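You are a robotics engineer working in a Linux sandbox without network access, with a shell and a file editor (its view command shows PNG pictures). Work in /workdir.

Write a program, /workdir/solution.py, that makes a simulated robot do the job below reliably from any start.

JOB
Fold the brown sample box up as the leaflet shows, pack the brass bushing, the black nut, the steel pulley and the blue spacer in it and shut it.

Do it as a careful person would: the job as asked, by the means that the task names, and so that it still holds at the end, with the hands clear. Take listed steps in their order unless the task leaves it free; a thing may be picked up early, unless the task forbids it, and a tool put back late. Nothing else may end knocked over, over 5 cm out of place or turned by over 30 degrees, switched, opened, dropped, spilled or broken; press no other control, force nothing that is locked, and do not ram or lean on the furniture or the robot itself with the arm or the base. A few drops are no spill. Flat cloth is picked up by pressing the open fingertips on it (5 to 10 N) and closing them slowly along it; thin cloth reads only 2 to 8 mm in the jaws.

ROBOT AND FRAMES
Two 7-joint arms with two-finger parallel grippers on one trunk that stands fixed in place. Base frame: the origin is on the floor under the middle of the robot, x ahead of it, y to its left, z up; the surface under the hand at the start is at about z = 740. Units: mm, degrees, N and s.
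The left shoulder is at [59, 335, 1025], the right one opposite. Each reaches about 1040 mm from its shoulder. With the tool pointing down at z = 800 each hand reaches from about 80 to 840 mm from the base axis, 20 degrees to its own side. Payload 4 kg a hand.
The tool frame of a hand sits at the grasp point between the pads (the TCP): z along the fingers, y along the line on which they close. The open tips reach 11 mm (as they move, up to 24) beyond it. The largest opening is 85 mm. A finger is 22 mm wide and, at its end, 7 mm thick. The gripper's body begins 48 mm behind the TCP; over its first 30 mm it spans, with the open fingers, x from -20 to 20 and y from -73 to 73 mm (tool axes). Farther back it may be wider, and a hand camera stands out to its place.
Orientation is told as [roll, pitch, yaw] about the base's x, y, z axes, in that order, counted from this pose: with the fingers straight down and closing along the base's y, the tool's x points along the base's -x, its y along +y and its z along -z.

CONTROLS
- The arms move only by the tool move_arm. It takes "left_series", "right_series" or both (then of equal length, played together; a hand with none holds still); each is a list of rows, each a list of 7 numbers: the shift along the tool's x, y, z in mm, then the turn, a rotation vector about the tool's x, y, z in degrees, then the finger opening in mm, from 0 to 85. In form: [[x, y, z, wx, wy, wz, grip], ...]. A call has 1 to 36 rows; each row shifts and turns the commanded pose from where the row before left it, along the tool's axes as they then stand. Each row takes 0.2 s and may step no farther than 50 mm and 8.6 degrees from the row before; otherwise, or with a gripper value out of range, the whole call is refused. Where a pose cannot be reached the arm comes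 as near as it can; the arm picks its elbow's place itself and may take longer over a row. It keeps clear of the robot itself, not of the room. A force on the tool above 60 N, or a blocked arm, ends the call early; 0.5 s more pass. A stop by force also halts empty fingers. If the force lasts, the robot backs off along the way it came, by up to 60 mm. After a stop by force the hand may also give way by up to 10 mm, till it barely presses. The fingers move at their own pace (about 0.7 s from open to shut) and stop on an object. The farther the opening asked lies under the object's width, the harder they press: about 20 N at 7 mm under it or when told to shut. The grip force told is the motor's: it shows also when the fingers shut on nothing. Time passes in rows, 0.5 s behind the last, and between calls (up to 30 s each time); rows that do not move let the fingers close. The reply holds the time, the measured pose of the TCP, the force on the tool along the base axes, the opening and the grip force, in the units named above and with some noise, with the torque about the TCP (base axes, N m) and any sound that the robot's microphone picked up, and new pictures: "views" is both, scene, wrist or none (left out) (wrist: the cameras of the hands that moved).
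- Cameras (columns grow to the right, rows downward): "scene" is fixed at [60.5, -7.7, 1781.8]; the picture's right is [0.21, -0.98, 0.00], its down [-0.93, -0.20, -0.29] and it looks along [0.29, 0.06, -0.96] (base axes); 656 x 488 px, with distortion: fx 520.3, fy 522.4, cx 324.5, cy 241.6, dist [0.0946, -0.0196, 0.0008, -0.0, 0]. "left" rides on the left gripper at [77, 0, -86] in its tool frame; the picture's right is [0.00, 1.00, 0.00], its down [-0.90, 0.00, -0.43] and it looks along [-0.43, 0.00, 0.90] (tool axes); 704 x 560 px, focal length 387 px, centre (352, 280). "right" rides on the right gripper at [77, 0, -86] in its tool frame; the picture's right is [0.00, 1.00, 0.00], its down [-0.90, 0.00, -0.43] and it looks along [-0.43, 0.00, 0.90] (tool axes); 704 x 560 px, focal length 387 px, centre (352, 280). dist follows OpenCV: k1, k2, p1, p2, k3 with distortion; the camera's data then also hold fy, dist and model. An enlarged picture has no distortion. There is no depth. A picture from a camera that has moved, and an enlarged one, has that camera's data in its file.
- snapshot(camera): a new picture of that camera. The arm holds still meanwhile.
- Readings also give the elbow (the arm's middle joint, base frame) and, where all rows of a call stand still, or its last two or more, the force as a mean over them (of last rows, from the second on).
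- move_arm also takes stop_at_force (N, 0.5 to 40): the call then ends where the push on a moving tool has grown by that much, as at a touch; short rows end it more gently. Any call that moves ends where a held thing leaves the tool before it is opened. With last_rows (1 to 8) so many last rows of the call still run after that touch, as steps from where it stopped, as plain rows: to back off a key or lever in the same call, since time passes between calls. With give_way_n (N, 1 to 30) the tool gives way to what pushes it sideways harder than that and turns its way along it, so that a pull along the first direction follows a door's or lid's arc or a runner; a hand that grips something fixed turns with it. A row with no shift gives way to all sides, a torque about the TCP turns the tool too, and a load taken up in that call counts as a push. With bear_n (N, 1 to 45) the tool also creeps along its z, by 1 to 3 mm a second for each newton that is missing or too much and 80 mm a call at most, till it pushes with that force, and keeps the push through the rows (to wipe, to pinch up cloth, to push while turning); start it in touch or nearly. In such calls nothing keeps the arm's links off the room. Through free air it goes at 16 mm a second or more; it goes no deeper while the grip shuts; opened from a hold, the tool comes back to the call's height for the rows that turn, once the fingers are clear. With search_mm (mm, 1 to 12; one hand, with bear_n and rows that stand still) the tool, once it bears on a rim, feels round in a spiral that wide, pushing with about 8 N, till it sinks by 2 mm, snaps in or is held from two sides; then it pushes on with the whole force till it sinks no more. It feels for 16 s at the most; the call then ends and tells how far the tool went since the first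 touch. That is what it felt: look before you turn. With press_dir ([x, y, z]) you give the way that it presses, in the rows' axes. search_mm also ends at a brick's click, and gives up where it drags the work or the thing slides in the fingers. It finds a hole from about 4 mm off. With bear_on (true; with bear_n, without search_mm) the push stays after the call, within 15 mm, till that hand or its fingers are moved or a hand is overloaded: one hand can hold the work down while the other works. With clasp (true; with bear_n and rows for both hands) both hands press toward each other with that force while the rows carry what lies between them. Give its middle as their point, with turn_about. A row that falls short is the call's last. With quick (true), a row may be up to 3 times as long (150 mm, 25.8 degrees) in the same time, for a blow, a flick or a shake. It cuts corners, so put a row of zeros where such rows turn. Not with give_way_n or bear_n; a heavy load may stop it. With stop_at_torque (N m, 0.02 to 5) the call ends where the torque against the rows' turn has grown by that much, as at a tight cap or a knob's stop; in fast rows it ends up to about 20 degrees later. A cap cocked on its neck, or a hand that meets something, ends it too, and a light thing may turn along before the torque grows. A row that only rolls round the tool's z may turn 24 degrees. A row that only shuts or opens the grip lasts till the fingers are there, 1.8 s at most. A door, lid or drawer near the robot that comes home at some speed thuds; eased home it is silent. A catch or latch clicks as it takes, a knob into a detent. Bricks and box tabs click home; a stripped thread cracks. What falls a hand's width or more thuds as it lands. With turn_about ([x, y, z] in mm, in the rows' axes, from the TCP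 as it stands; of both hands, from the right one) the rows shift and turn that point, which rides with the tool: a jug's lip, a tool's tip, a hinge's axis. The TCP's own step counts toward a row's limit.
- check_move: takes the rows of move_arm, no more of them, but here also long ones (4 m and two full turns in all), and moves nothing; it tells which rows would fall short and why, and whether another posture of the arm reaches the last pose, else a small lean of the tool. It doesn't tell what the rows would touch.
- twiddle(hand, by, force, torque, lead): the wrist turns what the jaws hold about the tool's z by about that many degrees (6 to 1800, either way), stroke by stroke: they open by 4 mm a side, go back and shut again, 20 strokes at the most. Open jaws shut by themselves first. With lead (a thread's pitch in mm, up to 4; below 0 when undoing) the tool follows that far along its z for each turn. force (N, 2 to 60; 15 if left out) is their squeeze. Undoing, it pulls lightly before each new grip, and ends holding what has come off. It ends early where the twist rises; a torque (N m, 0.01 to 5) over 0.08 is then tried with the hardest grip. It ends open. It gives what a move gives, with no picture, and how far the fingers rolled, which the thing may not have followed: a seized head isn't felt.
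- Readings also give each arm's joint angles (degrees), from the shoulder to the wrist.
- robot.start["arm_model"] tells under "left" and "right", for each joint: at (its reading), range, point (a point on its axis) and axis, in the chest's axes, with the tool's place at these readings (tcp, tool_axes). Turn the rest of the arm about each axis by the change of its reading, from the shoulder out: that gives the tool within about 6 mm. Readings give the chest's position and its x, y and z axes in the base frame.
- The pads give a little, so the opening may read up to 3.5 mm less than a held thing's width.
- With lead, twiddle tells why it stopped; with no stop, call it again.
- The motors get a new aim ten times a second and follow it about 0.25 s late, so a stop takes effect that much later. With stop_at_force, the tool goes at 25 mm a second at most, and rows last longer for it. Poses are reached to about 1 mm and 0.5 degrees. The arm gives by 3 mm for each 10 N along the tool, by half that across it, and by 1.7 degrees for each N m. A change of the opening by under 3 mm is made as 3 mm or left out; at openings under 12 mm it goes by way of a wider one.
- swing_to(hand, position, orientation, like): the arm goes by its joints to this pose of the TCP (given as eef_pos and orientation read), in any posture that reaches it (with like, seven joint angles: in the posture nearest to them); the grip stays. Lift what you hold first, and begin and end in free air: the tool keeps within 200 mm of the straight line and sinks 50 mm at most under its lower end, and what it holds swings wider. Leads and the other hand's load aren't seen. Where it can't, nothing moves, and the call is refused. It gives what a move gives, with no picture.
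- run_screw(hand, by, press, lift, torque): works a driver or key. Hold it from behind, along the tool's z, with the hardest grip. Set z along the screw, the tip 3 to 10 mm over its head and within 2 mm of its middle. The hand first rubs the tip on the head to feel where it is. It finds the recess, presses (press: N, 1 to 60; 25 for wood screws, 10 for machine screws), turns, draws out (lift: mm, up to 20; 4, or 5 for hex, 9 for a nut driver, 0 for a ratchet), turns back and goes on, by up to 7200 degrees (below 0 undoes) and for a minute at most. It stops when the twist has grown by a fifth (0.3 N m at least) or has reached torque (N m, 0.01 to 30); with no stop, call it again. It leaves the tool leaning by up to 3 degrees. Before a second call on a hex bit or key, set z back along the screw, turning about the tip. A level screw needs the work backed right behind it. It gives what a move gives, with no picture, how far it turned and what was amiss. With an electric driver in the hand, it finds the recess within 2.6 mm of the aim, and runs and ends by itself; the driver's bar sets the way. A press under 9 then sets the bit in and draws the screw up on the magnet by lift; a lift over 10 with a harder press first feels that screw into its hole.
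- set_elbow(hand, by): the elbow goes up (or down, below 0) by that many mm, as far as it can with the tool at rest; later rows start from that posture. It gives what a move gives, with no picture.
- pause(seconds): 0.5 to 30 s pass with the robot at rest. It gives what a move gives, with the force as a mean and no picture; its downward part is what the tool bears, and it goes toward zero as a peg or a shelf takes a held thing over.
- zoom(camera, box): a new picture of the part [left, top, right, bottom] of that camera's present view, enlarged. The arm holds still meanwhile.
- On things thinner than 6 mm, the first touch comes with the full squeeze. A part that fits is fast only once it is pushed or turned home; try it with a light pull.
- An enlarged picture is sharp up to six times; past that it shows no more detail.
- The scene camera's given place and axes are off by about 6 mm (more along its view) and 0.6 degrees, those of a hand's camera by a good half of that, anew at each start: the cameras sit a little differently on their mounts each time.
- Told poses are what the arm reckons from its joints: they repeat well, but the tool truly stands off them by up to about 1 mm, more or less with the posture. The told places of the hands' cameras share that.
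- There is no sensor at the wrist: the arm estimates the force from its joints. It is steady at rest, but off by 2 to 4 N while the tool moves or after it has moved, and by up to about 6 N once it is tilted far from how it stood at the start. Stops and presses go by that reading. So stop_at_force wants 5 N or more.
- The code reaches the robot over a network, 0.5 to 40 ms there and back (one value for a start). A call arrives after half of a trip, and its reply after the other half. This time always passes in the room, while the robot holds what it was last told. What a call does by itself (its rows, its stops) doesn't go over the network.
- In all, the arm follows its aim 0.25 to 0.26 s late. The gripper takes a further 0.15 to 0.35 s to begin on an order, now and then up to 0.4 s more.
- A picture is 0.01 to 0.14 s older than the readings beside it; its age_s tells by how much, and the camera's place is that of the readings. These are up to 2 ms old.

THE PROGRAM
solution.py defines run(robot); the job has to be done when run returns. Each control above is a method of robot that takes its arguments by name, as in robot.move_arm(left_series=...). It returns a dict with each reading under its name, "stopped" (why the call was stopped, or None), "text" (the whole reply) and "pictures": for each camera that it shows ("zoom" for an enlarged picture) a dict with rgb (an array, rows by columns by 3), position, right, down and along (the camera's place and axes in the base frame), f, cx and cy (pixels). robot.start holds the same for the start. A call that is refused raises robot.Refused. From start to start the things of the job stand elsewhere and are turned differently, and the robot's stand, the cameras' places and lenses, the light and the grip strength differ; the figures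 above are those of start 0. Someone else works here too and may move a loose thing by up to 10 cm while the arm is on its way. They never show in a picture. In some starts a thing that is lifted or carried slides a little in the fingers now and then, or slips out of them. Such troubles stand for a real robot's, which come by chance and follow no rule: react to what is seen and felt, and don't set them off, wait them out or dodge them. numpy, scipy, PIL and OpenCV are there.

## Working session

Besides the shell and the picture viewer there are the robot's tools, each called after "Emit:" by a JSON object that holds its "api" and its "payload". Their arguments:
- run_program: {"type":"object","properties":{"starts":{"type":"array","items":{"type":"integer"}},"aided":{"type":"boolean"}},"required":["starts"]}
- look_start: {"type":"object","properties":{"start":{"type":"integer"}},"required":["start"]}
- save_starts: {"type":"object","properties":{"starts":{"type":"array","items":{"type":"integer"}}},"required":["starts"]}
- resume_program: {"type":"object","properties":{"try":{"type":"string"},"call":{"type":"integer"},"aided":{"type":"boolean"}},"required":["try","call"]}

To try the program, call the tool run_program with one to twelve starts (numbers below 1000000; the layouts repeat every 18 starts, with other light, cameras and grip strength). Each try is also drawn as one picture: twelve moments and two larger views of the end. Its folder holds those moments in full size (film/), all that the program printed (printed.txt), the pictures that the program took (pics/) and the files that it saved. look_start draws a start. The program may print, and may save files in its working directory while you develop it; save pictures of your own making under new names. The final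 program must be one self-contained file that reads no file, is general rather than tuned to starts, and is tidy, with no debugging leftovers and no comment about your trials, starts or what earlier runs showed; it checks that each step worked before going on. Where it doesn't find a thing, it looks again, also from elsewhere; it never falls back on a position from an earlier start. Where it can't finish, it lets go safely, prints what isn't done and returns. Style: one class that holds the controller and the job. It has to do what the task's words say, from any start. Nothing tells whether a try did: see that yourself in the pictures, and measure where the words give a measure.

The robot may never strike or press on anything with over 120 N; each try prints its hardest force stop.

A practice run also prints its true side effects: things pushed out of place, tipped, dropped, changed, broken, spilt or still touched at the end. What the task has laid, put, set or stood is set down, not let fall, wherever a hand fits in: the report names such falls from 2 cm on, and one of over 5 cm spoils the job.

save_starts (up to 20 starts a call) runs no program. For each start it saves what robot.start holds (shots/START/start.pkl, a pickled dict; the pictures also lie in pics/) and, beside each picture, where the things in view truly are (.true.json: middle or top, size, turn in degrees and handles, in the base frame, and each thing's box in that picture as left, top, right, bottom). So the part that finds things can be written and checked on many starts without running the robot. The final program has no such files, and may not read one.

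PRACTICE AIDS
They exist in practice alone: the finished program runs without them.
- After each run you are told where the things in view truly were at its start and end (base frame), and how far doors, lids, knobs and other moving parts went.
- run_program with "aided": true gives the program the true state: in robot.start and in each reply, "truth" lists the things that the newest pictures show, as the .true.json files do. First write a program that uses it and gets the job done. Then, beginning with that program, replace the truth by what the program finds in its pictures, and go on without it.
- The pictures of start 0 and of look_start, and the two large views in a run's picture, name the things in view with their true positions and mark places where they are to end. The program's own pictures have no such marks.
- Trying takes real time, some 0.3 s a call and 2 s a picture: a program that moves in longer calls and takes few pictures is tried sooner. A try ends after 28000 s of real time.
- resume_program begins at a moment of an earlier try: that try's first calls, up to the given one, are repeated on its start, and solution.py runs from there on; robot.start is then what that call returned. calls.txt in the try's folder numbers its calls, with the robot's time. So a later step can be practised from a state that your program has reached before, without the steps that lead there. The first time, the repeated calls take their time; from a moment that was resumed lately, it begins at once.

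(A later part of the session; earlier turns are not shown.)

```bash
cd /workdir && sed -n 800,1169p solution.py
```

```text
        if not free.any():
            raise RuntimeError(f"there is no room for the {name}")
        goal = points[free][np.linalg.norm(points[free] - spot, axis=1).argmin()]
        self.pick(name)
        self.carry(hand, name, [(self.parts[name], OVER_TABLE), (goal, OVER_TABLE)])
        self.set_down(hand)
        self.parts[name] = goal
        self.spot_part(hand, name)

    def at_site(self, slack=1):
        return (np.hypot(self.box["x"] - self.site["x"], self.box["y"] - self.site["y"]) < 15 * slack
                and abs((self.box["yaw"] - self.site["yaw"] + 180) % 360 - 180) < 4 * slack
                and within(self.box["x"], self.bounds))

    def make_room(self):
        """Sets aside the parts that lie in the way and slides the blank to its site."""
        for _ in range(TRIES):
            for name in PARTS:
                self.step(f"setting the {name} aside", lambda: not self.in_way(name), lambda: self.set_aside(name))
            if self.at_site():
                return
            self.step("sliding the blank", lambda: self.at_site() or any(map(self.in_way, PARTS)), self.slide_blank)
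        raise RuntimeError("there is no room for the work")

    def slide_blank(self):
        """Drags the blank with a fingertip on each end. The fingers slip on the card, so they go a third farther."""
        path = self.slide_path()
        farther = [{key: self.box[key] + (box[key] - self.box[key]) * 4 / 3 for key in self.site} for box in path]
        bent = self.box["front wall"] + self.box["rim"] > 5
        poses = {}
        for hand, spots in ((self.front, [-10] if bent else [-110, -70, -30]), (self.back, [245, 200, 150, 110])):
            R = tool_axes(-Z * cos(10) - HANDS[hand] * Y * sin(10), X)
            for y in spots:
                poses[hand] = [(self.at(0, y, CARD, box), R, SHUT) for box in farther]
                if all(self.reaches(hand, pose) and pose[0][0] > self.edge + 20 for pose in poses[hand]):
                    break
        self.withdraw()
        self.press(self.front, poses[self.front][0], 10)
        self.confirm(self.back)
        self.press(self.back, poses[self.back][0], 10)
        sunk = {hand: self.here(hand)[0] - poses[hand][0][0] for hand in HANDS}
        self.box = path[-1]
        self.play({hand: [(tip + sunk[hand], R, SHUT) for tip, R, _ in poses[hand]] for hand in HANDS}, step=20)
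        self.play({hand: [self.here(hand, Z * 20)] for hand in HANDS}, step=5)

    # ------------------------------------------------------------------ folding

    def pusher(self, hand, outward):
        """Pose of shut, upright fingers by the lower edge of their flat side, which faces against outward."""
        R = self.upright(hand, "out" if abs(outward @ self.way(0, 1)) > 0.5 else "far")
        return lambda point: (point + outward * FINGER_HALF, R, SHUT)

    @staticmethod
    def on_arc(hinge, outward, angle, radius):
        """Point on the outer face of a panel that is folded up by angle."""
        return (hinge + radius * (outward * cos(angle) + Z * sin(angle))
                + CARD / 2 * (outward * sin(angle) - Z * cos(angle)))

    def crack(self, hand, hinge, outward, length, squeeze=13.0, top=42.0):
        """Lifts a flat panel by friction on its cut edge, so that its crease keeps a first bend.

        Returns how far the box gave way to the push."""
        pose = self.pusher(hand, outward)
        arc = lambda angle, inward: pose(self.on_arc(hinge, outward, angle, length) - outward * inward - Z * 2.5)
        given = lambda: squeeze - self.deflection(hand) @ outward
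        self.travel(hand, pose(self.on_arc(hinge, outward, 0, length + 5) + Z * 8))
        self.move(hand, [arc(0, -5), arc(0, squeeze)], step=3)
        squeeze += 2 * np.clip(given(), 0, 5)
        self.move(hand, [arc(0, squeeze)], step=3)
        self.move(hand, [arc(a, squeeze) for a in span(0, top, np.degrees(3 / length))], step=6)
        shift = given()
        back = [arc(a, squeeze) for a in span(top, top / 2, np.degrees(5 / length))]
        self.move(hand, back + [arc(top / 2, -10)], step=6)
        return shift

    def fold(self, hand, hinge, outward, length, rest, top):
        """Folds a panel that stands off the table at the angle rest over to the angle top."""
        pose = self.pusher(hand, outward)
        overlap = min(12.0, length * sin(rest))

        def at_angle(angle, squeeze=None):
            if angle >= 90:
                return pose(self.on_arc(hinge, outward, angle, length - 12))
            squeeze = np.interp(angle, [15, 45, 80], [8, 5, 0]) if squeeze is None else squeeze
            below = np.interp(angle, [55, 85], [overlap, 12])
            return pose(self.on_arc(hinge, outward, angle, length) - Z * below - outward * squeeze)

        outside = at_angle(rest, -14)
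        if self.here(hand)[0][2] > self.table + 100:
            self.travel(hand, outside)
        self.move(hand, [outside], step=10)
        self.move(hand, [at_angle(a) for a in span(rest, top, min(4, np.degrees(6 / length)))], step=6)
        self.wait(6)
        back = [at_angle(a, 0) for a in span(top, 0.6 * top - 18, np.degrees(7 / length))]
        self.move(hand, back + [(back[-1][0] + outward * 8, *outside[1:])], step=10)

    def fold_panel(self, name, hand, hinge, outward, length, top, along=0.0):
        """Gives a flat panel its first bend and then folds it, further along its crease where that leaves more room."""
        rest = min(self.box[name], 70)
        if rest < 12:
            hinge, rest = hinge - 0.6 * outward * self.crack(hand, hinge, outward, length), 8
        self.box[name] = 0.58 * top
        self.fold(hand, hinge + self.way(0, along), outward, length, rest, top)
        self.withdraw(hand)

    def fold_side(self, side):
        sign = SIDES[side]
        self.pick_site(*((110, 190) if side == "far" else (134, 145)))
        self.hold(self.front, -sign * 35, -25, 34)
        self.pick_site(122, 178)
        self.brace(self.front, self.way(sign, 0))
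        hinge = self.at(sign * SIDE_X, -12, CARD / 2)
        self.fold_panel(f"{side} side", self.back, hinge, self.way(sign, 0), WALL, top=174, along=47)
        self.box.update({f"{side} side": 93, f"{side} front ear": -38, f"{side} back ear": -38})

    def fold_ears(self, end):
        hand, towards = (self.back, 1) if end == "back" else (self.front, -1)

        def at_angle(sign, angle, gap=0.0):
            along, normal = np.array([-sin(angle), cos(angle)]), np.array([cos(angle), sin(angle)])
            a, b = 36 * along + (CARD / 2 + np.abs(normal) @ [FINGER_HALF, FINGER_THICK] + gap) * normal
            return self.at(sign * (SIDE_X + 2 + a), towards * (EAR_Y + b), 10), self.upright(hand, "far"), SHUT

        self.hold(self.other(hand), 0, -towards * 25)
        for side, sign in SIDES.items():
            name = f"{side} {end} ear"
            if self.box[name] < 70:
                first = min(self.box[name], -30)
                self.travel(hand, at_angle(sign, first, 15))
                self.box[name] = 93
                self.move(hand, [at_angle(sign, a) for a in span(first, 155, 10)], step=10)
                self.wait(6)
                self.move(hand, [at_angle(sign, a) for a in span(155, 70, 12)], step=12)
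        self.withdraw(hand)

    def bend_front(self):
        """Gives the front wall a first bend. Its long strip buckles under more than a light push."""
        self.hold(self.back, 0, 30)
        hand, hinge, outward, length = self.front, self.at(0, -BASE_Y, CARD / 2), self.way(0, -1), WALL + RIM + INNER
        pose = self.pusher(hand, outward)
        arc = lambda angle, inward: pose(self.on_arc(hinge, outward, angle, length - inward) - Z * 2.5)
        self.travel(hand, pose(self.on_arc(hinge, outward, 0, length + 8) + Z * 8))
        self.move(hand, [arc(0, -7), arc(0, 2.5)], step=3)
        squeeze = 8 - self.deflection(hand) @ outward
        self.move(hand, [arc(0, squeeze)])
        self.move(hand, [arc(a, squeeze + (a / 19) ** 2) for a in (1.5, 3, *span(5, 42, 3.5))])
        self.wait(5)
        self.move(hand, [arc(a, squeeze) for a in span(42, 21, 4.5)] + [arc(18, -12)], step=6)
        self.box.update({"front wall": 10, "rim": 10, "inner wall": 5})

    def rolling(self, wall, roll, radius=31.0):
        """One finger on the inner wall, rolled over by roll, and the other one backing the front wall."""
        along = lambda angle: np.array([-cos(angle), sin(angle)])
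        angle, lean = wall + roll, np.interp(roll, [0, 90, 160], [35, 20, 0])
        hinge = np.array([-BASE_Y, CARD / 2]) + WALL * along(wall) + RIM * along(wall + roll / 2)
        across = np.array([cos(lean), sin(lean)])
        inner = (hinge + CARD / 2 * along(angle - 90) + radius * along(angle)
                 - across * FINGER_THICK * np.interp(angle + lean, [170, 190], [1, 0]))
        outer = -BASE_Y - CARD / 2 - np.interp(roll, [70, 110], [10, 0])
        opening = np.clip((inner[0] - outer) / cos(lean), 0, 0.7 * roll)
        y, z = inner - across * opening / 2
        return self.at(0, y, max(z, 4)), self.upright(self.front, "far", lean), opening

    def raise_front(self):
        """Brings the front wall upright, from wherever it rests. Returns how far the inner wall is then rolled."""
        hand, hinge = self.front, self.at(0, -BASE_Y, CARD / 2)
        if self.box["rim"] + self.box["inner wall"] < 60:
            self.travel(hand, self.rolling(0, 0, 62))
            self.move(hand, [self.rolling(0, 0, 40)] + [self.rolling(a, 0) for a in span(6, 90, 4)], step=6)
            return 0
        tip, R, opening = self.rolling(88, 100)
        first = np.clip(self.box["front wall"] - 10, 35, 80)
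        swings = [turn(np.cross(Z, self.way(0, -1)), 88 - a) for a in span(first, 88, 4)]
        path = [(hinge + swing @ (tip - hinge), swing @ R, opening) for swing in swings]
        self.travel(hand, (path[0][0] - 45 * path[0][1][:, 2], *path[0][1:]))
        self.move(hand, path, step=8)
        return 100

    def pinching(self, opening, lean, height):
        """The outer finger against the top of the front wall and the inner one's tip at this height."""
        width = max(opening, 8 - 39 * sin(lean))
        z = height - width * sin(lean)
        outer = np.array([-BASE_Y - CARD / 2 + (51 - z) * sin(lean) / cos(lean), z])
        y, z = outer + np.array([cos(lean), sin(lean)]) * width / 2
        return self.at(0, y, z), self.upright(self.front, "far", lean), opening

    def roll_front(self):
        """Rolls the inner wall over the ears and pinches it upright. Let off slowly, its tabs sink into their slots."""
        hand = self.front
        self.hold(self.back, 0, 30, 28)
        rolled = self.raise_front()
        self.box.update({"front wall": 90, "rim": 90, "inner wall": 90})
        rolls = sorted([*span(rolled, 155, 4), *[110, 130, 155] * 12])
        self.move(hand, [self.rolling(np.interp(r, [45, 80, 120, 150], [90, 88, 88, 90]), r) for r in rolls], step=10)
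        stages = (32, -8, 8), (26, -8, 10), (21.5, -10, 12), (17.5, -14, 14), (12.5, -14, 15), (15.5, -14, 13)
        self.move(hand, [self.pinching(*stage) for stage in stages for _ in range(5)], step=3)
        self.move(hand, [self.pinching(15.5, -14 + 6 * t, 13 - 4 * t) for t in span(0, 1, 0.06)])
        self.move(hand, [self.here(hand, opening=30)] * 4 + [self.here(hand, Z * 80, 30)])
        self.press(hand, (self.at(0, -73, 52), self.upright(hand, "out"), SHUT), 18)

    def fold_back(self):
        """Folds the back wall up by tipping the tray over it. The lid's weight then keeps the tray tipped."""
        self.hold(self.back, 0, 108, 30, lean=33)
        self.box["rocked"] = True
        hinge = self.at(0, BASE_Y, CARD / 2)
        self.fold_panel("back wall", self.front, hinge, self.way(0, -1), 2 * BASE_Y + CARD / 2, top=93)

    def fold_wing(self, side):
        sign = SIDES[side]
        hand, held, cracked, along = (self.back, 172, 187, 35) if side == "far" else (self.front, 237, 222, -35)
        self.hold(self.other(hand), -sign * 35, held, 38)
        hinge = self.at(sign * LID_X, cracked, CARD / 2)
        self.fold_panel(f"{side} wing", hand, hinge, self.way(sign, 0), WING, top=165, along=along)

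    def fold_flap(self):
        self.hold(self.front, 0, 185, 38)
        self.fold_panel("flap", self.back, self.at(0, FLAP_Y, CARD / 2), self.way(0, 1), FLAP, top=137)

    def on_lid(self, wall, lid, radius, out=0.0):
        """Point at radius from the lid's crease and out beyond its middle plane, for these two crease angles."""
        a = wall + lid
        return self.at(0, BASE_Y + WALL * cos(wall) + radius * cos(a) + out * sin(a),
                       CARD / 2 + WALL * sin(wall) + radius * sin(a) - out * cos(a))

    def lower_tray(self):
        """Lifts the lid by its flap until the tray stands on the table again."""
        hand, flap, top = self.back, self.box["flap"], self.box["back wall"] + 3

        def pinch(wall, opening, depth=20.0):
            pull = np.interp(wall, [0, 6], [0, 3])
            tip = self.on_lid(wall, 0, LID + pull + (FLAP - depth) * cos(flap), -(FLAP - depth) * sin(flap))
            return tip, self.upright(hand, "far", 90 - flap - wall), opening

        self.travel(hand, pinch(0, 36, -20))
        self.confirm(self.front)
        if self.move(hand, [pinch(0, 36)], step=5, stop_at_force=10):
            raise InterruptedError("the fingers met something")
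        self.move(hand, [pinch(0, SHUT)] * 5 + [pinch(a, SHUT) for a in span(0, top, 2)], step=10)
        self.box["rocked"] = False
        self.move(hand, [pinch(top, 30)] * 4 + [pinch(top, 30, -25)], step=15)

    # ------------------------------------------------------------------ packing and shutting

    def pack(self, name):
        """Carries a part low round the open lid, lifts it over the wall and stands it in its place."""
        hand = self.pick(name)
        x, y = self.local(self.parts[name])[:2]
        route = [(x, y)]
        if y > 60 and max(abs(x), y) > SIDE_X:
            beside = 160 if x > -40 or y > 310 else -220
            route += [(beside, y), (beside, 0)]
        nearest = np.array(route[-1]) * min(1, 140 / np.abs(route[-1]).max())
        low = [(self.at(*spot), OVER_TABLE) for spot in (*route, nearest)] if np.abs(nearest).max() > 139 else []
        self.carry(hand, name, low + [(self.at(*(nearest if low else route[0])), OVER_WALL)])
        R = self.here(hand)[1]
        R = turn(Z, -np.degrees(np.arctan2(R[1, 0], R[0, 0]))) @ R
        for _ in range(TRIES):
            self.carry(hand, name, [(self.at(*PARTS[name].slot), OVER_WALL)], R)
            if self.unmoved(self.other(hand)):
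                break
            self.observe(hands=[self.other(hand)])
        self.carry(hand, name, [(self.at(*PARTS[name].slot), 34)])
        self.set_down(hand, CARD)
        self.check_packed(self.look(hand), name)

    def check_packed(self, views, name):
        """Counts the part as packed if it shows in its place, and no longer any that shows out of its own."""
        slots = {other: self.at(*PARTS[other].slot)[:2] for other in self.packed | {name}}
        self.parts.update(slots)
        for other, spot in self.find_parts(views, self.at(0, 0)[:2], 0.7).items():
            if other in slots:
                self.parts[other] = spot
                self.packed.discard(other)
                if np.linalg.norm(spot - slots[other]) < 11:
                    self.packed.add(other)

    def pack_next(self):
        """Packs one more part, first any that lies astray in the box."""
        loose = [name for name in PARTS if name not in self.packed]
        astray = [name for name in loose if np.abs(self.local(self.locate(name))).max() < SIDE_X]
        self.pack((astray or loose)[0])

    def lid_pusher(self, wall, lid, radius, lean, gap=0.0):
        """Fingertips on the outer face of the lid."""
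        out = CARD / 2 + gap + 4.5 * abs(sin(wall + lid + lean))
        return self.on_lid(wall, lid, radius, out), self.upright(self.back, "far", lean), SHUT

    def closing(self, first, last, step):
        """The way of the fingertips on the lid between these two angles, with the back wall upright."""
        return [self.lid_pusher(90, a, 70 + a / 4, np.interp(a, [8, 50], [55, 30])) for a in span(first, last, step)]

    def shut(self):
        """Pushes the lid over while the other hand guides the flap in behind the front wall."""
        hand, wall, lid = self.back, self.box["back wall"], self.box["lid"]
        R = self.upright(self.front, "out", 6)
        guide = lambda y: (self.at(0, y, 54) + R[:, 0] * FINGER_HALF, R, SHUT)
        self.hold(self.front, 0, -75, 12, 51, 20)
        self.travel(hand, self.lid_pusher(wall - 12, lid + 6, 170, 65, 10))
        self.move(hand, [self.lid_pusher(a, lid + 6, np.interp(a, [wall, wall + 25], [120, 70]), 55)
                         for a in span(wall - 8, 90, 4)] + self.closing(lid + 6, 40, 3), step=12)
        self.move(self.front, [self.here(self.front, Z * 12)], step=6)
        self.move(self.front, [self.here(self.front, self.way(0, -40)), guide(-100)], step=15)
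        self.move(hand, self.closing(40, 66, 3), step=12)
        self.move(self.front, [guide(-65.5)], step=4)
        self.move(hand, self.closing(66, 77, 1.5), step=12)
        self.move(self.front, [guide(-100)], step=6)
        self.move(hand, self.closing(77, 93, 1.5), step=12)
        self.box.update({"back wall": 89, "lid": 91, "flap": 88, "far wing": 91, "near wing": 91})
        self.wait(6)
        self.move(hand, self.closing(91, 78, 2), step=12)
        self.level_lid()

    def level_lid(self):
        """Presses the lid level. When it is first let go, the back wall settles and the lid rises with it."""
        path = self.closing(78, 90, 1.5)
        if self.here(self.back)[0][2] > self.table + 120:
            self.travel(self.back, path[0])
        self.move(self.back, path, step=12)
        self.wait(3)
        self.move(self.back, self.closing(89, 60, 3), step=12)

    # ------------------------------------------------------------------ the job

    def folded(self, least, *names):
        return lambda: all(self.box[name] >= least for name in names)

    def steps(self):
        """The job in the leaflet's order: each step's name, its test, its action and the creases measured after it."""
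        sides = [f"{side} side" for side in SIDES]
        for side in SIDES:
            names = f"{side} side", f"{side} front ear", f"{side} back ear"
            yield f"folding the {side} side", self.folded(88, names[0]), partial(self.fold_side, side), *names
        for end in ("back", "front"):
            names = [f"{side} {end} ear" for side in SIDES] + sides
            yield f"folding the {end} ears", self.folded(70, *names), partial(self.fold_ears, end), *names
        yield ("bending the front wall", lambda: 2 * self.box["front wall"] + self.box["rim"] > 16,
               self.bend_front, "front wall", "rim")
        yield ("locking the front wall", lambda: self.clicks and self.box["front wall"] > 80,
               self.roll_front, "front wall", *sides)
        yield ("folding the back wall", lambda: self.box["rocked"] and self.box["back wall"] > 35,
               self.fold_back, "back wall")
        for side in SIDES:
            name = f"{side} wing"
            yield f"folding the {name}", self.folded(88, name), partial(self.fold_wing, side), name
        yield "folding the flap", self.folded(65, "flap"), self.fold_flap, "flap"
        yield "lowering the tray", lambda: not self.box["rocked"], self.lower_tray, "back wall", "lid"
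        for count in range(1, len(PARTS) + 1):
            yield f"packing part {count}", lambda count=count: len(self.packed) >= count, self.pack_next
        names = ["lid", "back wall", *sides]
        yield "shutting the lid", self.folded(80, *names), self.shut, *names
        yield "levelling the lid", lambda: self.box["lid"] + self.box["back wall"] > 174, self.level_lid, *names

    def run(self):
        steps = list(self.steps())
        try:
            self.survey()
            self.make_room()
            while steps:
                self.step(*steps[0])
                steps.pop(0)
            print("The box is folded, packed and shut.")
        except (RuntimeError, InterruptedError, self.robot.Refused) as reason:
            print(f"Stopped: {reason}. Not done: {', '.join(step[0] for step in steps)}.")
            with suppress(InterruptedError, self.robot.Refused):
                self.let_go()
                self.withdraw()


def run(robot):
    BoxJob(robot).run()
```

Emit:
{"api": "run_program", "payload": {"starts": [72,73,74,75,76,77,81,86,89,90,92,93]}}

```text
start 72: the program ran to its end; ended at 1122 s after 465 calls; force stops 0; side effects: none; picture: runs/077_start72/film.png
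truly, at the start (base frame, mm): brown sample box middle [398.0, 68.0, 741.0], turned 153.0 degrees; brass bushing middle [355.0, 457.0, 750.0], turned 90.0 degrees; brown sample box inside top [397.0, 66.0, 743.0], turned 153.0 degrees; black nut middle [428.0, 307.0, 748.0], turned 138.0 degrees; steel pulley middle [579.0, -226.0, 749.0], turned 157.0 degrees; blue spacer middle [393.0, -310.0, 749.0], turned 96.0 degrees; brown sample box inner wall middle [469.0, 206.0, 741.0], turned to 0.0 degrees (shut 90.0, open 0.0); brown sample box wall top middle [456.0, 182.0, 741.0], turned to -0.0 degrees (shut 90.0, open 0.0); brown sample box left back ear middle [445.0, -70.0, 741.0], turned to 0.0 degrees (shut 90.0, open 0.0); brown sample box front wall middle [444.0, 157.0, 741.0], turned to -0.0 degrees (shut 90.0, open 0.0); brown sample box left side middle [491.0, 19.0, 741.0], turned to -0.0 degrees (shut 90.0, open 0.0); brown sample box right front ear middle [351.0, 207.0, 741.0], turned to -0.0 degrees (shut 90.0, open 0.0); brown sample box left lid wing middle [391.0, -153.0, 741.0], turned to 0.0 degrees (shut 90.0, open 0.0); leaflet middle [690.0, 98.0, 873.0], turned -91.0 degrees; brown sample box left front ear middle [538.0, 110.0, 741.0], turned to -0.0 degrees (shut 90.0, open 0.0); brown sample box back wall middle [351.0, -22.0, 741.0], turned to -0.0 degrees (shut 90.0, open 0.0)
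truly, at the end (base frame, mm): brown sample box wall top middle [390.0, 109.0, 790.0], turned to 87.3 degrees (shut 90.0, open 0.0); brown sample box lid flap middle [390.0, 101.0, 771.0], turned to 87.4 degrees (shut 90.0, open 0.0); brown sample box front wall middle [390.0, 112.0, 766.0], turned to 89.4 degrees (shut 90.0, open 0.0); brown sample box inner wall middle [390.0, 105.0, 766.0], turned to 91.8 degrees (shut 90.0, open 0.0); brown sample box lid middle [389.0, 29.0, 790.0], turned to 92.2 degrees (shut 90.0, open 0.0); brown sample box right lid wing middle [313.0, 33.0, 772.0], turned to 93.8 degrees (shut 90.0, open 0.0); brown sample box right side middle [308.0, 37.0, 766.0], turned to 90.2 degrees (shut 90.0, open 0.0); brown sample box left lid wing middle [465.0, 31.0, 772.0], turned to 94.2 degrees (shut 90.0, open 0.0); brown sample box left side middle [471.0, 35.0, 766.0], turned to 90.2 degrees (shut 90.0, open 0.0); brown sample box back wall middle [388.0, -42.0, 766.0], turned to 87.4 degrees (shut 90.0, open 0.0); leaflet middle [690.0, 98.0, 873.0], turned -91.0 degrees
truly, parts that move: brown sample box inner wall turns from 90 (shut) to 0 (open) degrees: 0 at the start, -0.7 to 100.4 on the way, 91.8 at the end; brown sample box wall top turns from 90 (shut) to 0 (open) degrees: -0 at the start, -0 to 98.4 on the way, 87.3 at the end; brown sample box left back ear turns from 90 (shut) to 0 (open) degrees: 0 at the start, -75.6 to 159.8 on the way, 90.9 at the end; brown sample box front wall turns from 90 (shut) to 0 (open) degrees: -0 at the start, -0 to 90.7 on the way, 89.4 at the end; brown sample box left side turns from 90 (shut) to 0 (open) degrees: -0 at the start, -0 to 160 on the way, 90.2 at the end; brown sample box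 right front ear turns from 90 (shut) to 0 (open) degrees: -0 at the start, -78.9 to 157.4 on the way, 89.6 at the end; brown sample box left lid wing turns from 90 (shut) to 0 (open) degrees: 0 at the start, 0 to 159.9 on the way, 94.2 at the end; brown sample box left front ear turns from 90 (shut) to 0 (open) degrees: -0 at the start, -75.7 to 158 on the way, 89.6 at the end
The box is folded, packed and shut.

start 73: the program ran to its end; ended at 1131 s after 491 calls; force stops 0; side effects: none; picture: runs/077_start73/film.png
truly, at the start (base frame, mm): brown sample box middle [494.0, 105.0, 741.0], turned -177.0 degrees; brass bushing middle [532.0, 311.0, 750.0], turned -109.0 degrees; brown sample box inside top [494.0, 104.0, 743.0], turned -177.0 degrees; black nut middle [417.0, 313.0, 748.0], turned -1.0 degrees; steel pulley middle [374.0, -336.0, 749.0], turned -69.0 degrees; blue spacer middle [512.0, -312.0, 749.0], turned 151.0 degrees; brown sample box lid flap middle [508.0, -181.0, 741.0], turned to 0.0 degrees (shut 90.0, open 0.0); brown sample box lid middle [504.0, -91.0, 741.0], turned to 0.0 degrees (shut 90.0, open 0.0); brown sample box left lid wing middle [599.0, -89.0, 741.0], turned to 0.0 degrees (shut 90.0, open 0.0); brown sample box right lid wing middle [408.0, -98.0, 741.0], turned to 0.0 degrees (shut 90.0, open 0.0); brown sample box inner wall middle [487.0, 260.0, 741.0], turned to 0.0 degrees (shut 90.0, open 0.0); brown sample box back wall middle [499.0, 5.0, 741.0], turned to -0.0 degrees (shut 90.0, open 0.0); brown sample box wall top middle [488.0, 233.0, 741.0], turned to -0.0 degrees (shut 90.0, open 0.0); brown sample box front wall middle [489.0, 206.0, 741.0], turned to -0.0 degrees (shut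 90.0, open 0.0); brown sample box left back ear middle [604.0, 10.0, 741.0], turned to 0.0 degrees (shut 90.0, open 0.0); brown sample box right front ear middle [384.0, 203.0, 741.0], turned to -0.0 degrees (shut 90.0, open 0.0)
truly, at the end (base frame, mm): brown sample box wall top middle [437.0, 104.0, 790.0], turned to 87.6 degrees (shut 90.0, open 0.0); brown sample box lid flap middle [438.0, 96.0, 769.0], turned to 87.0 degrees (shut 90.0, open 0.0); brown sample box front wall middle [437.0, 107.0, 766.0], turned to 89.4 degrees (shut 90.0, open 0.0); brown sample box inner wall middle [437.0, 100.0, 766.0], turned to 91.5 degrees (shut 90.0, open 0.0); brown sample box lid middle [440.0, 23.0, 789.0], turned to 92.6 degrees (shut 90.0, open 0.0); brown sample box right lid wing middle [364.0, 24.0, 771.0], turned to 92.3 degrees (shut 90.0, open 0.0); brown sample box right side middle [358.0, 28.0, 766.0], turned to 90.5 degrees (shut 90.0, open 0.0); brown sample box left lid wing middle [515.0, 29.0, 771.0], turned to 94.8 degrees (shut 90.0, open 0.0); brown sample box left side middle [521.0, 33.0, 766.0], turned to 90.3 degrees (shut 90.0, open 0.0); brown sample box back wall middle [442.0, -47.0, 766.0], turned to 87.5 degrees (shut 90.0, open 0.0); blue hose plug middle [408.0, -599.0, 748.0], turned -180.0 degrees; black hose plug middle [364.0, -599.0, 748.0], turned -180.0 degrees; leaflet middle [767.0, -4.0, 873.0], turned -93.0 degrees
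truly, parts that move: brown sample box lid flap turns from 90 (shut) to 0 (open) degrees: 0 at the start, 0 to 141.7 on the way, 87 at the end; brown sample box lid turns from 90 (shut) to 0 (open) degrees: 0 at the start, -0.2 to 92.7 on the way, 92.6 at the end; brown sample box left lid wing turns from 90 (shut) to 0 (open) degrees: 0 at the start, 0 to 161.1 on the way, 94.8 at the end; brown sample box right lid wing turns from 90 (shut) to 0 (open) degrees: 0 at the start, 0 to 156.9 on the way, 92.3 at the end; brown sample box inner wall turns from 90 (shut) to 0 (open) degrees: 0 at the start, -0.7 to 100 on the way, 91.5 at the end; brown sample box back wall turns from 90 (shut) to 0 (open) degrees: -0 at the start, -0 to 91.3 on the way, 87.5 at the end; brown sample box wall top turns from 90 (shut) to 0 (open) degrees: -0 at the start, -0 to 98.5 on the way, 87.6 at the end; brown sample box front wall turns from 90 (shut) to 0 (open) degrees: -0 at the start, -0 to 90.7 on the way, 89.4 at the end
The box is folded, packed and shut.

start 74: the program ran to its end; ended at 1109 s after 465 calls; force stops 0; side effects: none; picture: runs/077_start74/film.png
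truly, at the start (base frame, mm): brown sample box middle [401.0, -33.0, 741.0], turned 172.0 degrees; brass bushing middle [296.0, 250.0, 750.0], turned -139.0 degrees; brown sample box inside top [401.0, -34.0, 743.0], turned 172.0 degrees; black nut middle [458.0, 258.0, 748.0], turned -18.0 degrees; steel pulley middle [514.0, -327.0, 749.0], turned 147.0 degrees; blue spacer middle [470.0, -452.0, 749.0], turned -40.0 degrees; leaflet middle [656.0, 48.0, 873.0], turned -89.0 degrees; brown sample box left lid wing middle [469.0, -243.0, 741.0], turned to 0.0 degrees (shut 90.0, open 0.0); brown sample box inner wall middle [423.0, 121.0, 741.0], turned to 0.0 degrees (shut 90.0, open 0.0); brown sample box left front ear middle [520.0, 54.0, 741.0], turned to -0.0 degrees (shut 90.0, open 0.0); brown sample box wall top middle [419.0, 94.0, 741.0], turned to -0.0 degrees (shut 90.0, open 0.0); brown sample box lid flap middle [362.0, -317.0, 741.0], turned to 0.0 degrees (shut 90.0, open 0.0); brown sample box front wall middle [415.0, 67.0, 741.0], turned to -0.0 degrees (shut 90.0, open 0.0); brown sample box left back ear middle [492.0, -146.0, 741.0], turned to 0.0 degrees (shut 90.0, open 0.0); brown sample box lid middle [375.0, -227.0, 741.0], turned to 0.0 degrees (shut 90.0, open 0.0); brown sample box right front ear middle [311.0, 83.0, 741.0], turned to -0.0 degrees (shut 90.0, open 0.0)
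truly, at the end (base frame, mm): brown sample box inside top [351.0, 43.0, 743.0], turned -179.0 degrees; brown sample box wall top middle [350.0, 119.0, 790.0], turned to 86.2 degrees (shut 90.0, open 0.0); brown sample box lid flap middle [350.0, 110.0, 771.0], turned to 87.4 degrees (shut 90.0, open 0.0); brown sample box front wall middle [350.0, 122.0, 766.0], turned to 89.4 degrees (shut 90.0, open 0.0); brown sample box inner wall middle [350.0, 115.0, 766.0], turned to 92.9 degrees (shut 90.0, open 0.0); brown sample box lid middle [351.0, 38.0, 790.0], turned to 92.2 degrees (shut 90.0, open 0.0); brown sample box right lid wing middle [275.0, 40.0, 772.0], turned to 93.7 degrees (shut 90.0, open 0.0); brown sample box right side middle [270.0, 44.0, 766.0], turned to 90.3 degrees (shut 90.0, open 0.0); brown sample box left lid wing middle [427.0, 42.0, 772.0], turned to 94.7 degrees (shut 90.0, open 0.0); brown sample box left side middle [433.0, 46.0, 766.0], turned to 90.1 degrees (shut 90.0, open 0.0); brown sample box back wall middle [352.0, -33.0, 766.0], turned to 87.4 degrees (shut 90.0, open 0.0); leaflet middle [656.0, 48.0, 873.0], turned -89.0 degrees
truly, parts that move: brown sample box left lid wing turns from 90 (shut) to 0 (open) degrees: 0 at the start, 0 to 160.9 on the way, 94.7 at the end; brown sample box inner wall turns from 90 (shut) to 0 (open) degrees: 0 at the start, -0.6 to 101.5 on the way, 92.9 at the end; brown sample box left front ear turns from 90 (shut) to 0 (open) degrees: -0 at the start, -75.4 to 156.9 on the way, 89.6 at the end; brown sample box wall top turns from 90 (shut) to 0 (open) degrees: -0 at the start, -0 to 98.5 on the way, 86.2 at the end; brown sample box lid flap turns from 90 (shut) to 0 (open) degrees: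 0 at the start, 0 to 142.1 on the way, 87.4 at the end; brown sample box front wall turns from 90 (shut) to 0 (open) degrees: -0 at the start, -0.1 to 90.7 on the way, 89.4 at the end; brown sample box left back ear turns from 90 (shut) to 0 (open) degrees: 0 at the start, -75.4 to 158.6 on the way, 90.7 at the end; brown sample box lid turns from 90 (shut) to 0 (open) degrees: 0 at the start, -0.1 to 92.4 on the way, 92.2 at the end
The box is folded, packed and shut.

start 75: the program ran to its end; ended at 1144 s after 482 calls; force stops 0; side effects: none; picture: runs/077_start75/film.png
truly, at the start (base frame, mm): brown sample box middle [385.0, 141.0, 741.0], turned 5.0 degrees; brass bushing middle [518.0, 502.0, 750.0], turned -176.0 degrees; brown sample box inside top [385.0, 143.0, 743.0], turned 5.0 degrees; black nut middle [575.0, 376.0, 748.0], turned -138.0 degrees; steel pulley middle [382.0, -255.0, 749.0], turned 53.0 degrees; blue spacer middle [620.0, 88.0, 749.0], turned -141.0 degrees; brown sample box inner wall middle [397.0, -14.0, 741.0], turned to 0.0 degrees (shut 90.0, open 0.0); brown sample box wall top middle [395.0, 13.0, 741.0], turned to -0.0 degrees (shut 90.0, open 0.0); brown sample box front wall middle [393.0, 40.0, 741.0], turned to -0.0 degrees (shut 90.0, open 0.0); brown sample box left front ear middle [288.0, 30.0, 741.0], turned to -0.0 degrees (shut 90.0, open 0.0); brown sample box right front ear middle [498.0, 47.0, 741.0], turned to -0.0 degrees (shut 90.0, open 0.0); brown sample box right lid wing middle [464.0, 347.0, 741.0], turned to 0.0 degrees (shut 90.0, open 0.0); brown sample box lid flap middle [362.0, 427.0, 741.0], turned to 0.0 degrees (shut 90.0, open 0.0); brown sample box left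 side middle [280.0, 132.0, 741.0], turned to -0.0 degrees (shut 90.0, open 0.0); brown sample box lid middle [369.0, 336.0, 741.0], turned to 0.0 degrees (shut 90.0, open 0.0); brown sample box right side middle [490.0, 149.0, 741.0], turned to -0.0 degrees (shut 90.0, open 0.0)
truly, at the end (base frame, mm): brown sample box middle [452.0, -43.0, 741.0], turned 0.0 degrees; brown sample box wall top middle [451.0, -117.0, 790.0], turned to 88.4 degrees (shut 90.0, open 0.0); brown sample box lid flap middle [451.0, -108.0, 773.0], turned to 88.0 degrees (shut 90.0, open 0.0); brown sample box front wall middle [451.0, -120.0, 766.0], turned to 89.4 degrees (shut 90.0, open 0.0); brown sample box lid middle [452.0, -36.0, 791.0], turned to 91.5 degrees (shut 90.0, open 0.0); brown sample box left lid wing middle [375.0, -39.0, 773.0], turned to 91.9 degrees (shut 90.0, open 0.0); brown sample box left side middle [370.0, -43.0, 766.0], turned to 90.4 degrees (shut 90.0, open 0.0); brown sample box right lid wing middle [527.0, -40.0, 773.0], turned to 93.8 degrees (shut 90.0, open 0.0); brown sample box right side middle [533.0, -44.0, 766.0], turned to 90.2 degrees (shut 90.0, open 0.0); brown sample box back wall middle [452.0, 35.0, 766.0], turned to 87.4 degrees (shut 90.0, open 0.0); blue hose plug middle [408.0, -499.0, 748.0], turned -180.0 degrees; black hose plug middle [364.0, -499.0, 748.0], turned -180.0 degrees; green hose plug middle [452.0, -499.0, 748.0], turned -180.0 degrees; red hose plug middle [320.0, -499.0, 748.0], turned -180.0 degrees; leaflet middle [795.0, 112.0, 873.0], turned -86.0 degrees
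truly, parts that move: brown sample box inner wall turns from 90 (shut) to 0 (open) degrees: 0 at the start, -0.7 to 100.3 on the way, 90.7 at the end; brown sample box wall top turns from 90 (shut) to 0 (open) degrees: -0 at the start, -0.1 to 98.6 on the way, 88.4 at the end; brown sample box front wall turns from 90 (shut) to 0 (open) degrees: -0 at the start, -0 to 90.7 on the way, 89.4 at the end; brown sample box left front ear turns from 90 (shut) to 0 (open) degrees: -0 at the start, -76.9 to 161 on the way, 89.6 at the end; brown sample box right front ear turns from 90 (shut) to 0 (open) degrees: -0 at the start, -74.8 to 154.3 on the way, 89.6 at the end; brown sample box right lid wing turns from 90 (shut) to 0 (open) degrees: 0 at the start, 0 to 159.6 on the way, 93.8 at the end; brown sample box lid flap turns from 90 (shut) to 0 (open) degrees: 0 at the start, 0 to 141 on the way, 88 at the end; brown sample box left side turns from 90 (shut) to 0 (open) degrees: -0 at the start, -0 to 160.3 on the way, 90.4 at the end
Interrupted while packing part 4: it has moved
The box is folded, packed and shut.

start 76: the program ran to its end; ended at 1182 s after 502 calls; force stops 0; side effects: none; picture: runs/077_start76/film.png
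truly, at the start (base frame, mm): brown sample box middle [392.0, 86.0, 741.0], turned -158.0 degrees; brass bushing middle [513.0, 325.0, 750.0], turned -24.0 degrees; brown sample box inside top [392.0, 85.0, 743.0], turned -158.0 degrees; black nut middle [653.0, 338.0, 748.0], turned -118.0 degrees; steel pulley middle [331.0, -243.0, 749.0], turned 119.0 degrees; blue spacer middle [578.0, -343.0, 749.0], turned -118.0 degrees; brown sample box left front ear middle [451.0, 221.0, 741.0], turned to -0.0 degrees (shut 90.0, open 0.0); brown sample box lid middle [466.0, -95.0, 741.0], turned to 0.0 degrees (shut 90.0, open 0.0); brown sample box right lid wing middle [379.0, -134.0, 741.0], turned to 0.0 degrees (shut 90.0, open 0.0); brown sample box lid flap middle [500.0, -180.0, 741.0], turned to 0.0 degrees (shut 90.0, open 0.0); brown sample box left side middle [489.0, 126.0, 741.0], turned to -0.0 degrees (shut 90.0, open 0.0); brown sample box wall top middle [343.0, 205.0, 741.0], turned to -0.0 degrees (shut 90.0, open 0.0); brown sample box front wall middle [354.0, 180.0, 741.0], turned to -0.0 degrees (shut 90.0, open 0.0); brown sample box inner wall middle [333.0, 230.0, 741.0], turned to 0.0 degrees (shut 90.0, open 0.0); brown sample box back wall middle [430.0, -7.0, 741.0], turned to -0.0 degrees (shut 90.0, open 0.0); brown sample box left lid wing middle [555.0, -62.0, 741.0], turned to 0.0 degrees (shut 90.0, open 0.0)
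truly, at the end (base frame, mm): brown sample box wall top middle [403.0, 101.0, 790.0], turned to 88.2 degrees (shut 90.0, open 0.0); brown sample box lid flap middle [404.0, 93.0, 770.0], turned to 87.1 degrees (shut 90.0, open 0.0); brown sample box front wall middle [403.0, 104.0, 766.0], turned to 89.4 degrees (shut 90.0, open 0.0); brown sample box inner wall middle [404.0, 97.0, 766.0], turned to 91.0 degrees (shut 90.0, open 0.0); brown sample box lid middle [408.0, 21.0, 789.0], turned to 92.6 degrees (shut 90.0, open 0.0); brown sample box right lid wing middle [332.0, 19.0, 771.0], turned to 92.5 degrees (shut 90.0, open 0.0); brown sample box right side middle [326.0, 23.0, 766.0], turned to 90.2 degrees (shut 90.0, open 0.0); brown sample box left lid wing middle [483.0, 28.0, 771.0], turned to 93.7 degrees (shut 90.0, open 0.0); brown sample box left side middle [489.0, 32.0, 766.0], turned to 90.1 degrees (shut 90.0, open 0.0); brown sample box back wall middle [412.0, -50.0, 766.0], turned to 87.5 degrees (shut 90.0, open 0.0); blue hose plug middle [358.0, -549.0, 748.0], turned -180.0 degrees; green hose plug middle [402.0, -549.0, 748.0], turned -180.0 degrees; black hose plug middle [314.0, -549.0, 748.0], turned -180.0 degrees; red hose plug middle [270.0, -549.0, 748.0], turned -180.0 degrees; leaflet middle [710.0, 13.0, 873.0], turned -93.0 degrees
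truly, parts that move: brown sample box left front ear turns from 90 (shut) to 0 (open) degrees: -0 at the start, -75.5 to 156.8 on the way, 89.6 at the end; brown sample box lid turns from 90 (shut) to 0 (open) degrees: 0 at the start, -0.1 to 92.6 on the way, 92.6 at the end; brown sample box right lid wing turns from 90 (shut) to 0 (open) degrees: 0 at the start, 0 to 157.2 on the way, 92.5 at the end; brown sample box lid flap turns from 90 (shut) to 0 (open) degrees: 0 at the start, 0 to 142.4 on the way, 87.1 at the end; brown sample box left side turns from 90 (shut) to 0 (open) degrees: -0 at the start, -0 to 159.9 on the way, 90.1 at the end; brown sample box wall top turns from 90 (shut) to 0 (open) degrees: -0 at the start, -0 to 98.5 on the way, 88.2 at the end; brown sample box front wall turns from 90 (shut) to 0 (open) degrees: -0 at the start, -0 to 90.7 on the way, 89.4 at the end; brown sample box inner wall turns from 90 (shut) to 0 (open) degrees: 0 at the start, -0.8 to 101.4 on the way, 91 at the end
Interrupted while packing part 2: the black nut is not in the fingers
Interrupted while packing part 3: it has moved
The box is folded, packed and shut.

start 77: the program ran to its end; ended at 1260 s after 551 calls; force stops 0; side effects: none; picture: runs/077_start77/film.png
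truly, at the start (base frame, mm): brown sample box middle [501.0, 57.0, 741.0], turned -144.0 degrees; brass bushing middle [489.0, 419.0, 750.0], turned 67.0 degrees; brown sample box inside top [502.0, 55.0, 743.0], turned -144.0 degrees; black nut middle [564.0, 343.0, 748.0], turned -149.0 degrees; steel pulley middle [558.0, -265.0, 749.0], turned -56.0 degrees; blue spacer middle [637.0, -320.0, 749.0], turned 120.0 degrees; brown sample box right lid wing middle [542.0, -160.0, 741.0], turned to 0.0 degrees (shut 90.0, open 0.0); brown sample box right back ear middle [475.0, -87.0, 741.0], turned to 0.0 degrees (shut 90.0, open 0.0); brown sample box lid middle [617.0, -101.0, 741.0], turned to 0.0 degrees (shut 90.0, open 0.0); brown sample box lid flap middle [671.0, -175.0, 741.0], turned to 0.0 degrees (shut 90.0, open 0.0); brown sample box left front ear middle [525.0, 202.0, 741.0], turned to -0.0 degrees (shut 90.0, open 0.0); brown sample box back wall middle [560.0, -25.0, 741.0], turned to -0.0 degrees (shut 90.0, open 0.0); brown sample box wall top middle [424.0, 160.0, 741.0], turned to -0.0 degrees (shut 90.0, open 0.0); brown sample box inner wall middle [408.0, 181.0, 741.0], turned to 0.0 degrees (shut 90.0, open 0.0); brown sample box front wall middle [441.0, 138.0, 741.0], turned to -0.0 degrees (shut 90.0, open 0.0); brown sample box right side middle [415.0, -6.0, 741.0], turned to 0.0 degrees (shut 90.0, open 0.0)
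truly, at the end (base frame, mm): brown sample box wall top middle [478.0, 110.0, 790.0], turned to 87.4 degrees (shut 90.0, open 0.0); brown sample box lid flap middle [478.0, 102.0, 771.0], turned to 87.5 degrees (shut 90.0, open 0.0); brown sample box front wall middle [478.0, 113.0, 766.0], turned to 89.4 degrees (shut 90.0, open 0.0); brown sample box inner wall middle [478.0, 106.0, 766.0], turned to 91.7 degrees (shut 90.0, open 0.0); brown sample box lid middle [480.0, 29.0, 790.0], turned to 92.1 degrees (shut 90.0, open 0.0); brown sample box right lid wing middle [403.0, 31.0, 772.0], turned to 92.5 degrees (shut 90.0, open 0.0); brown sample box right side middle [398.0, 34.0, 766.0], turned to 90.3 degrees (shut 90.0, open 0.0); brown sample box left lid wing middle [555.0, 34.0, 772.0], turned to 95.2 degrees (shut 90.0, open 0.0); brown sample box left side middle [561.0, 38.0, 766.0], turned to 90.0 degrees (shut 90.0, open 0.0); brown sample box back wall middle [481.0, -41.0, 766.0], turned to 87.4 degrees (shut 90.0, open 0.0); leaflet middle [798.0, 192.0, 873.0], turned -74.0 degrees; red hose plug middle [420.0, -549.0, 748.0], turned 180.0 degrees; black hose plug middle [464.0, -549.0, 748.0], turned 180.0 degrees; blue hose plug middle [508.0, -549.0, 748.0], turned 180.0 degrees; green hose plug middle [552.0, -549.0, 748.0], turned 180.0 degrees
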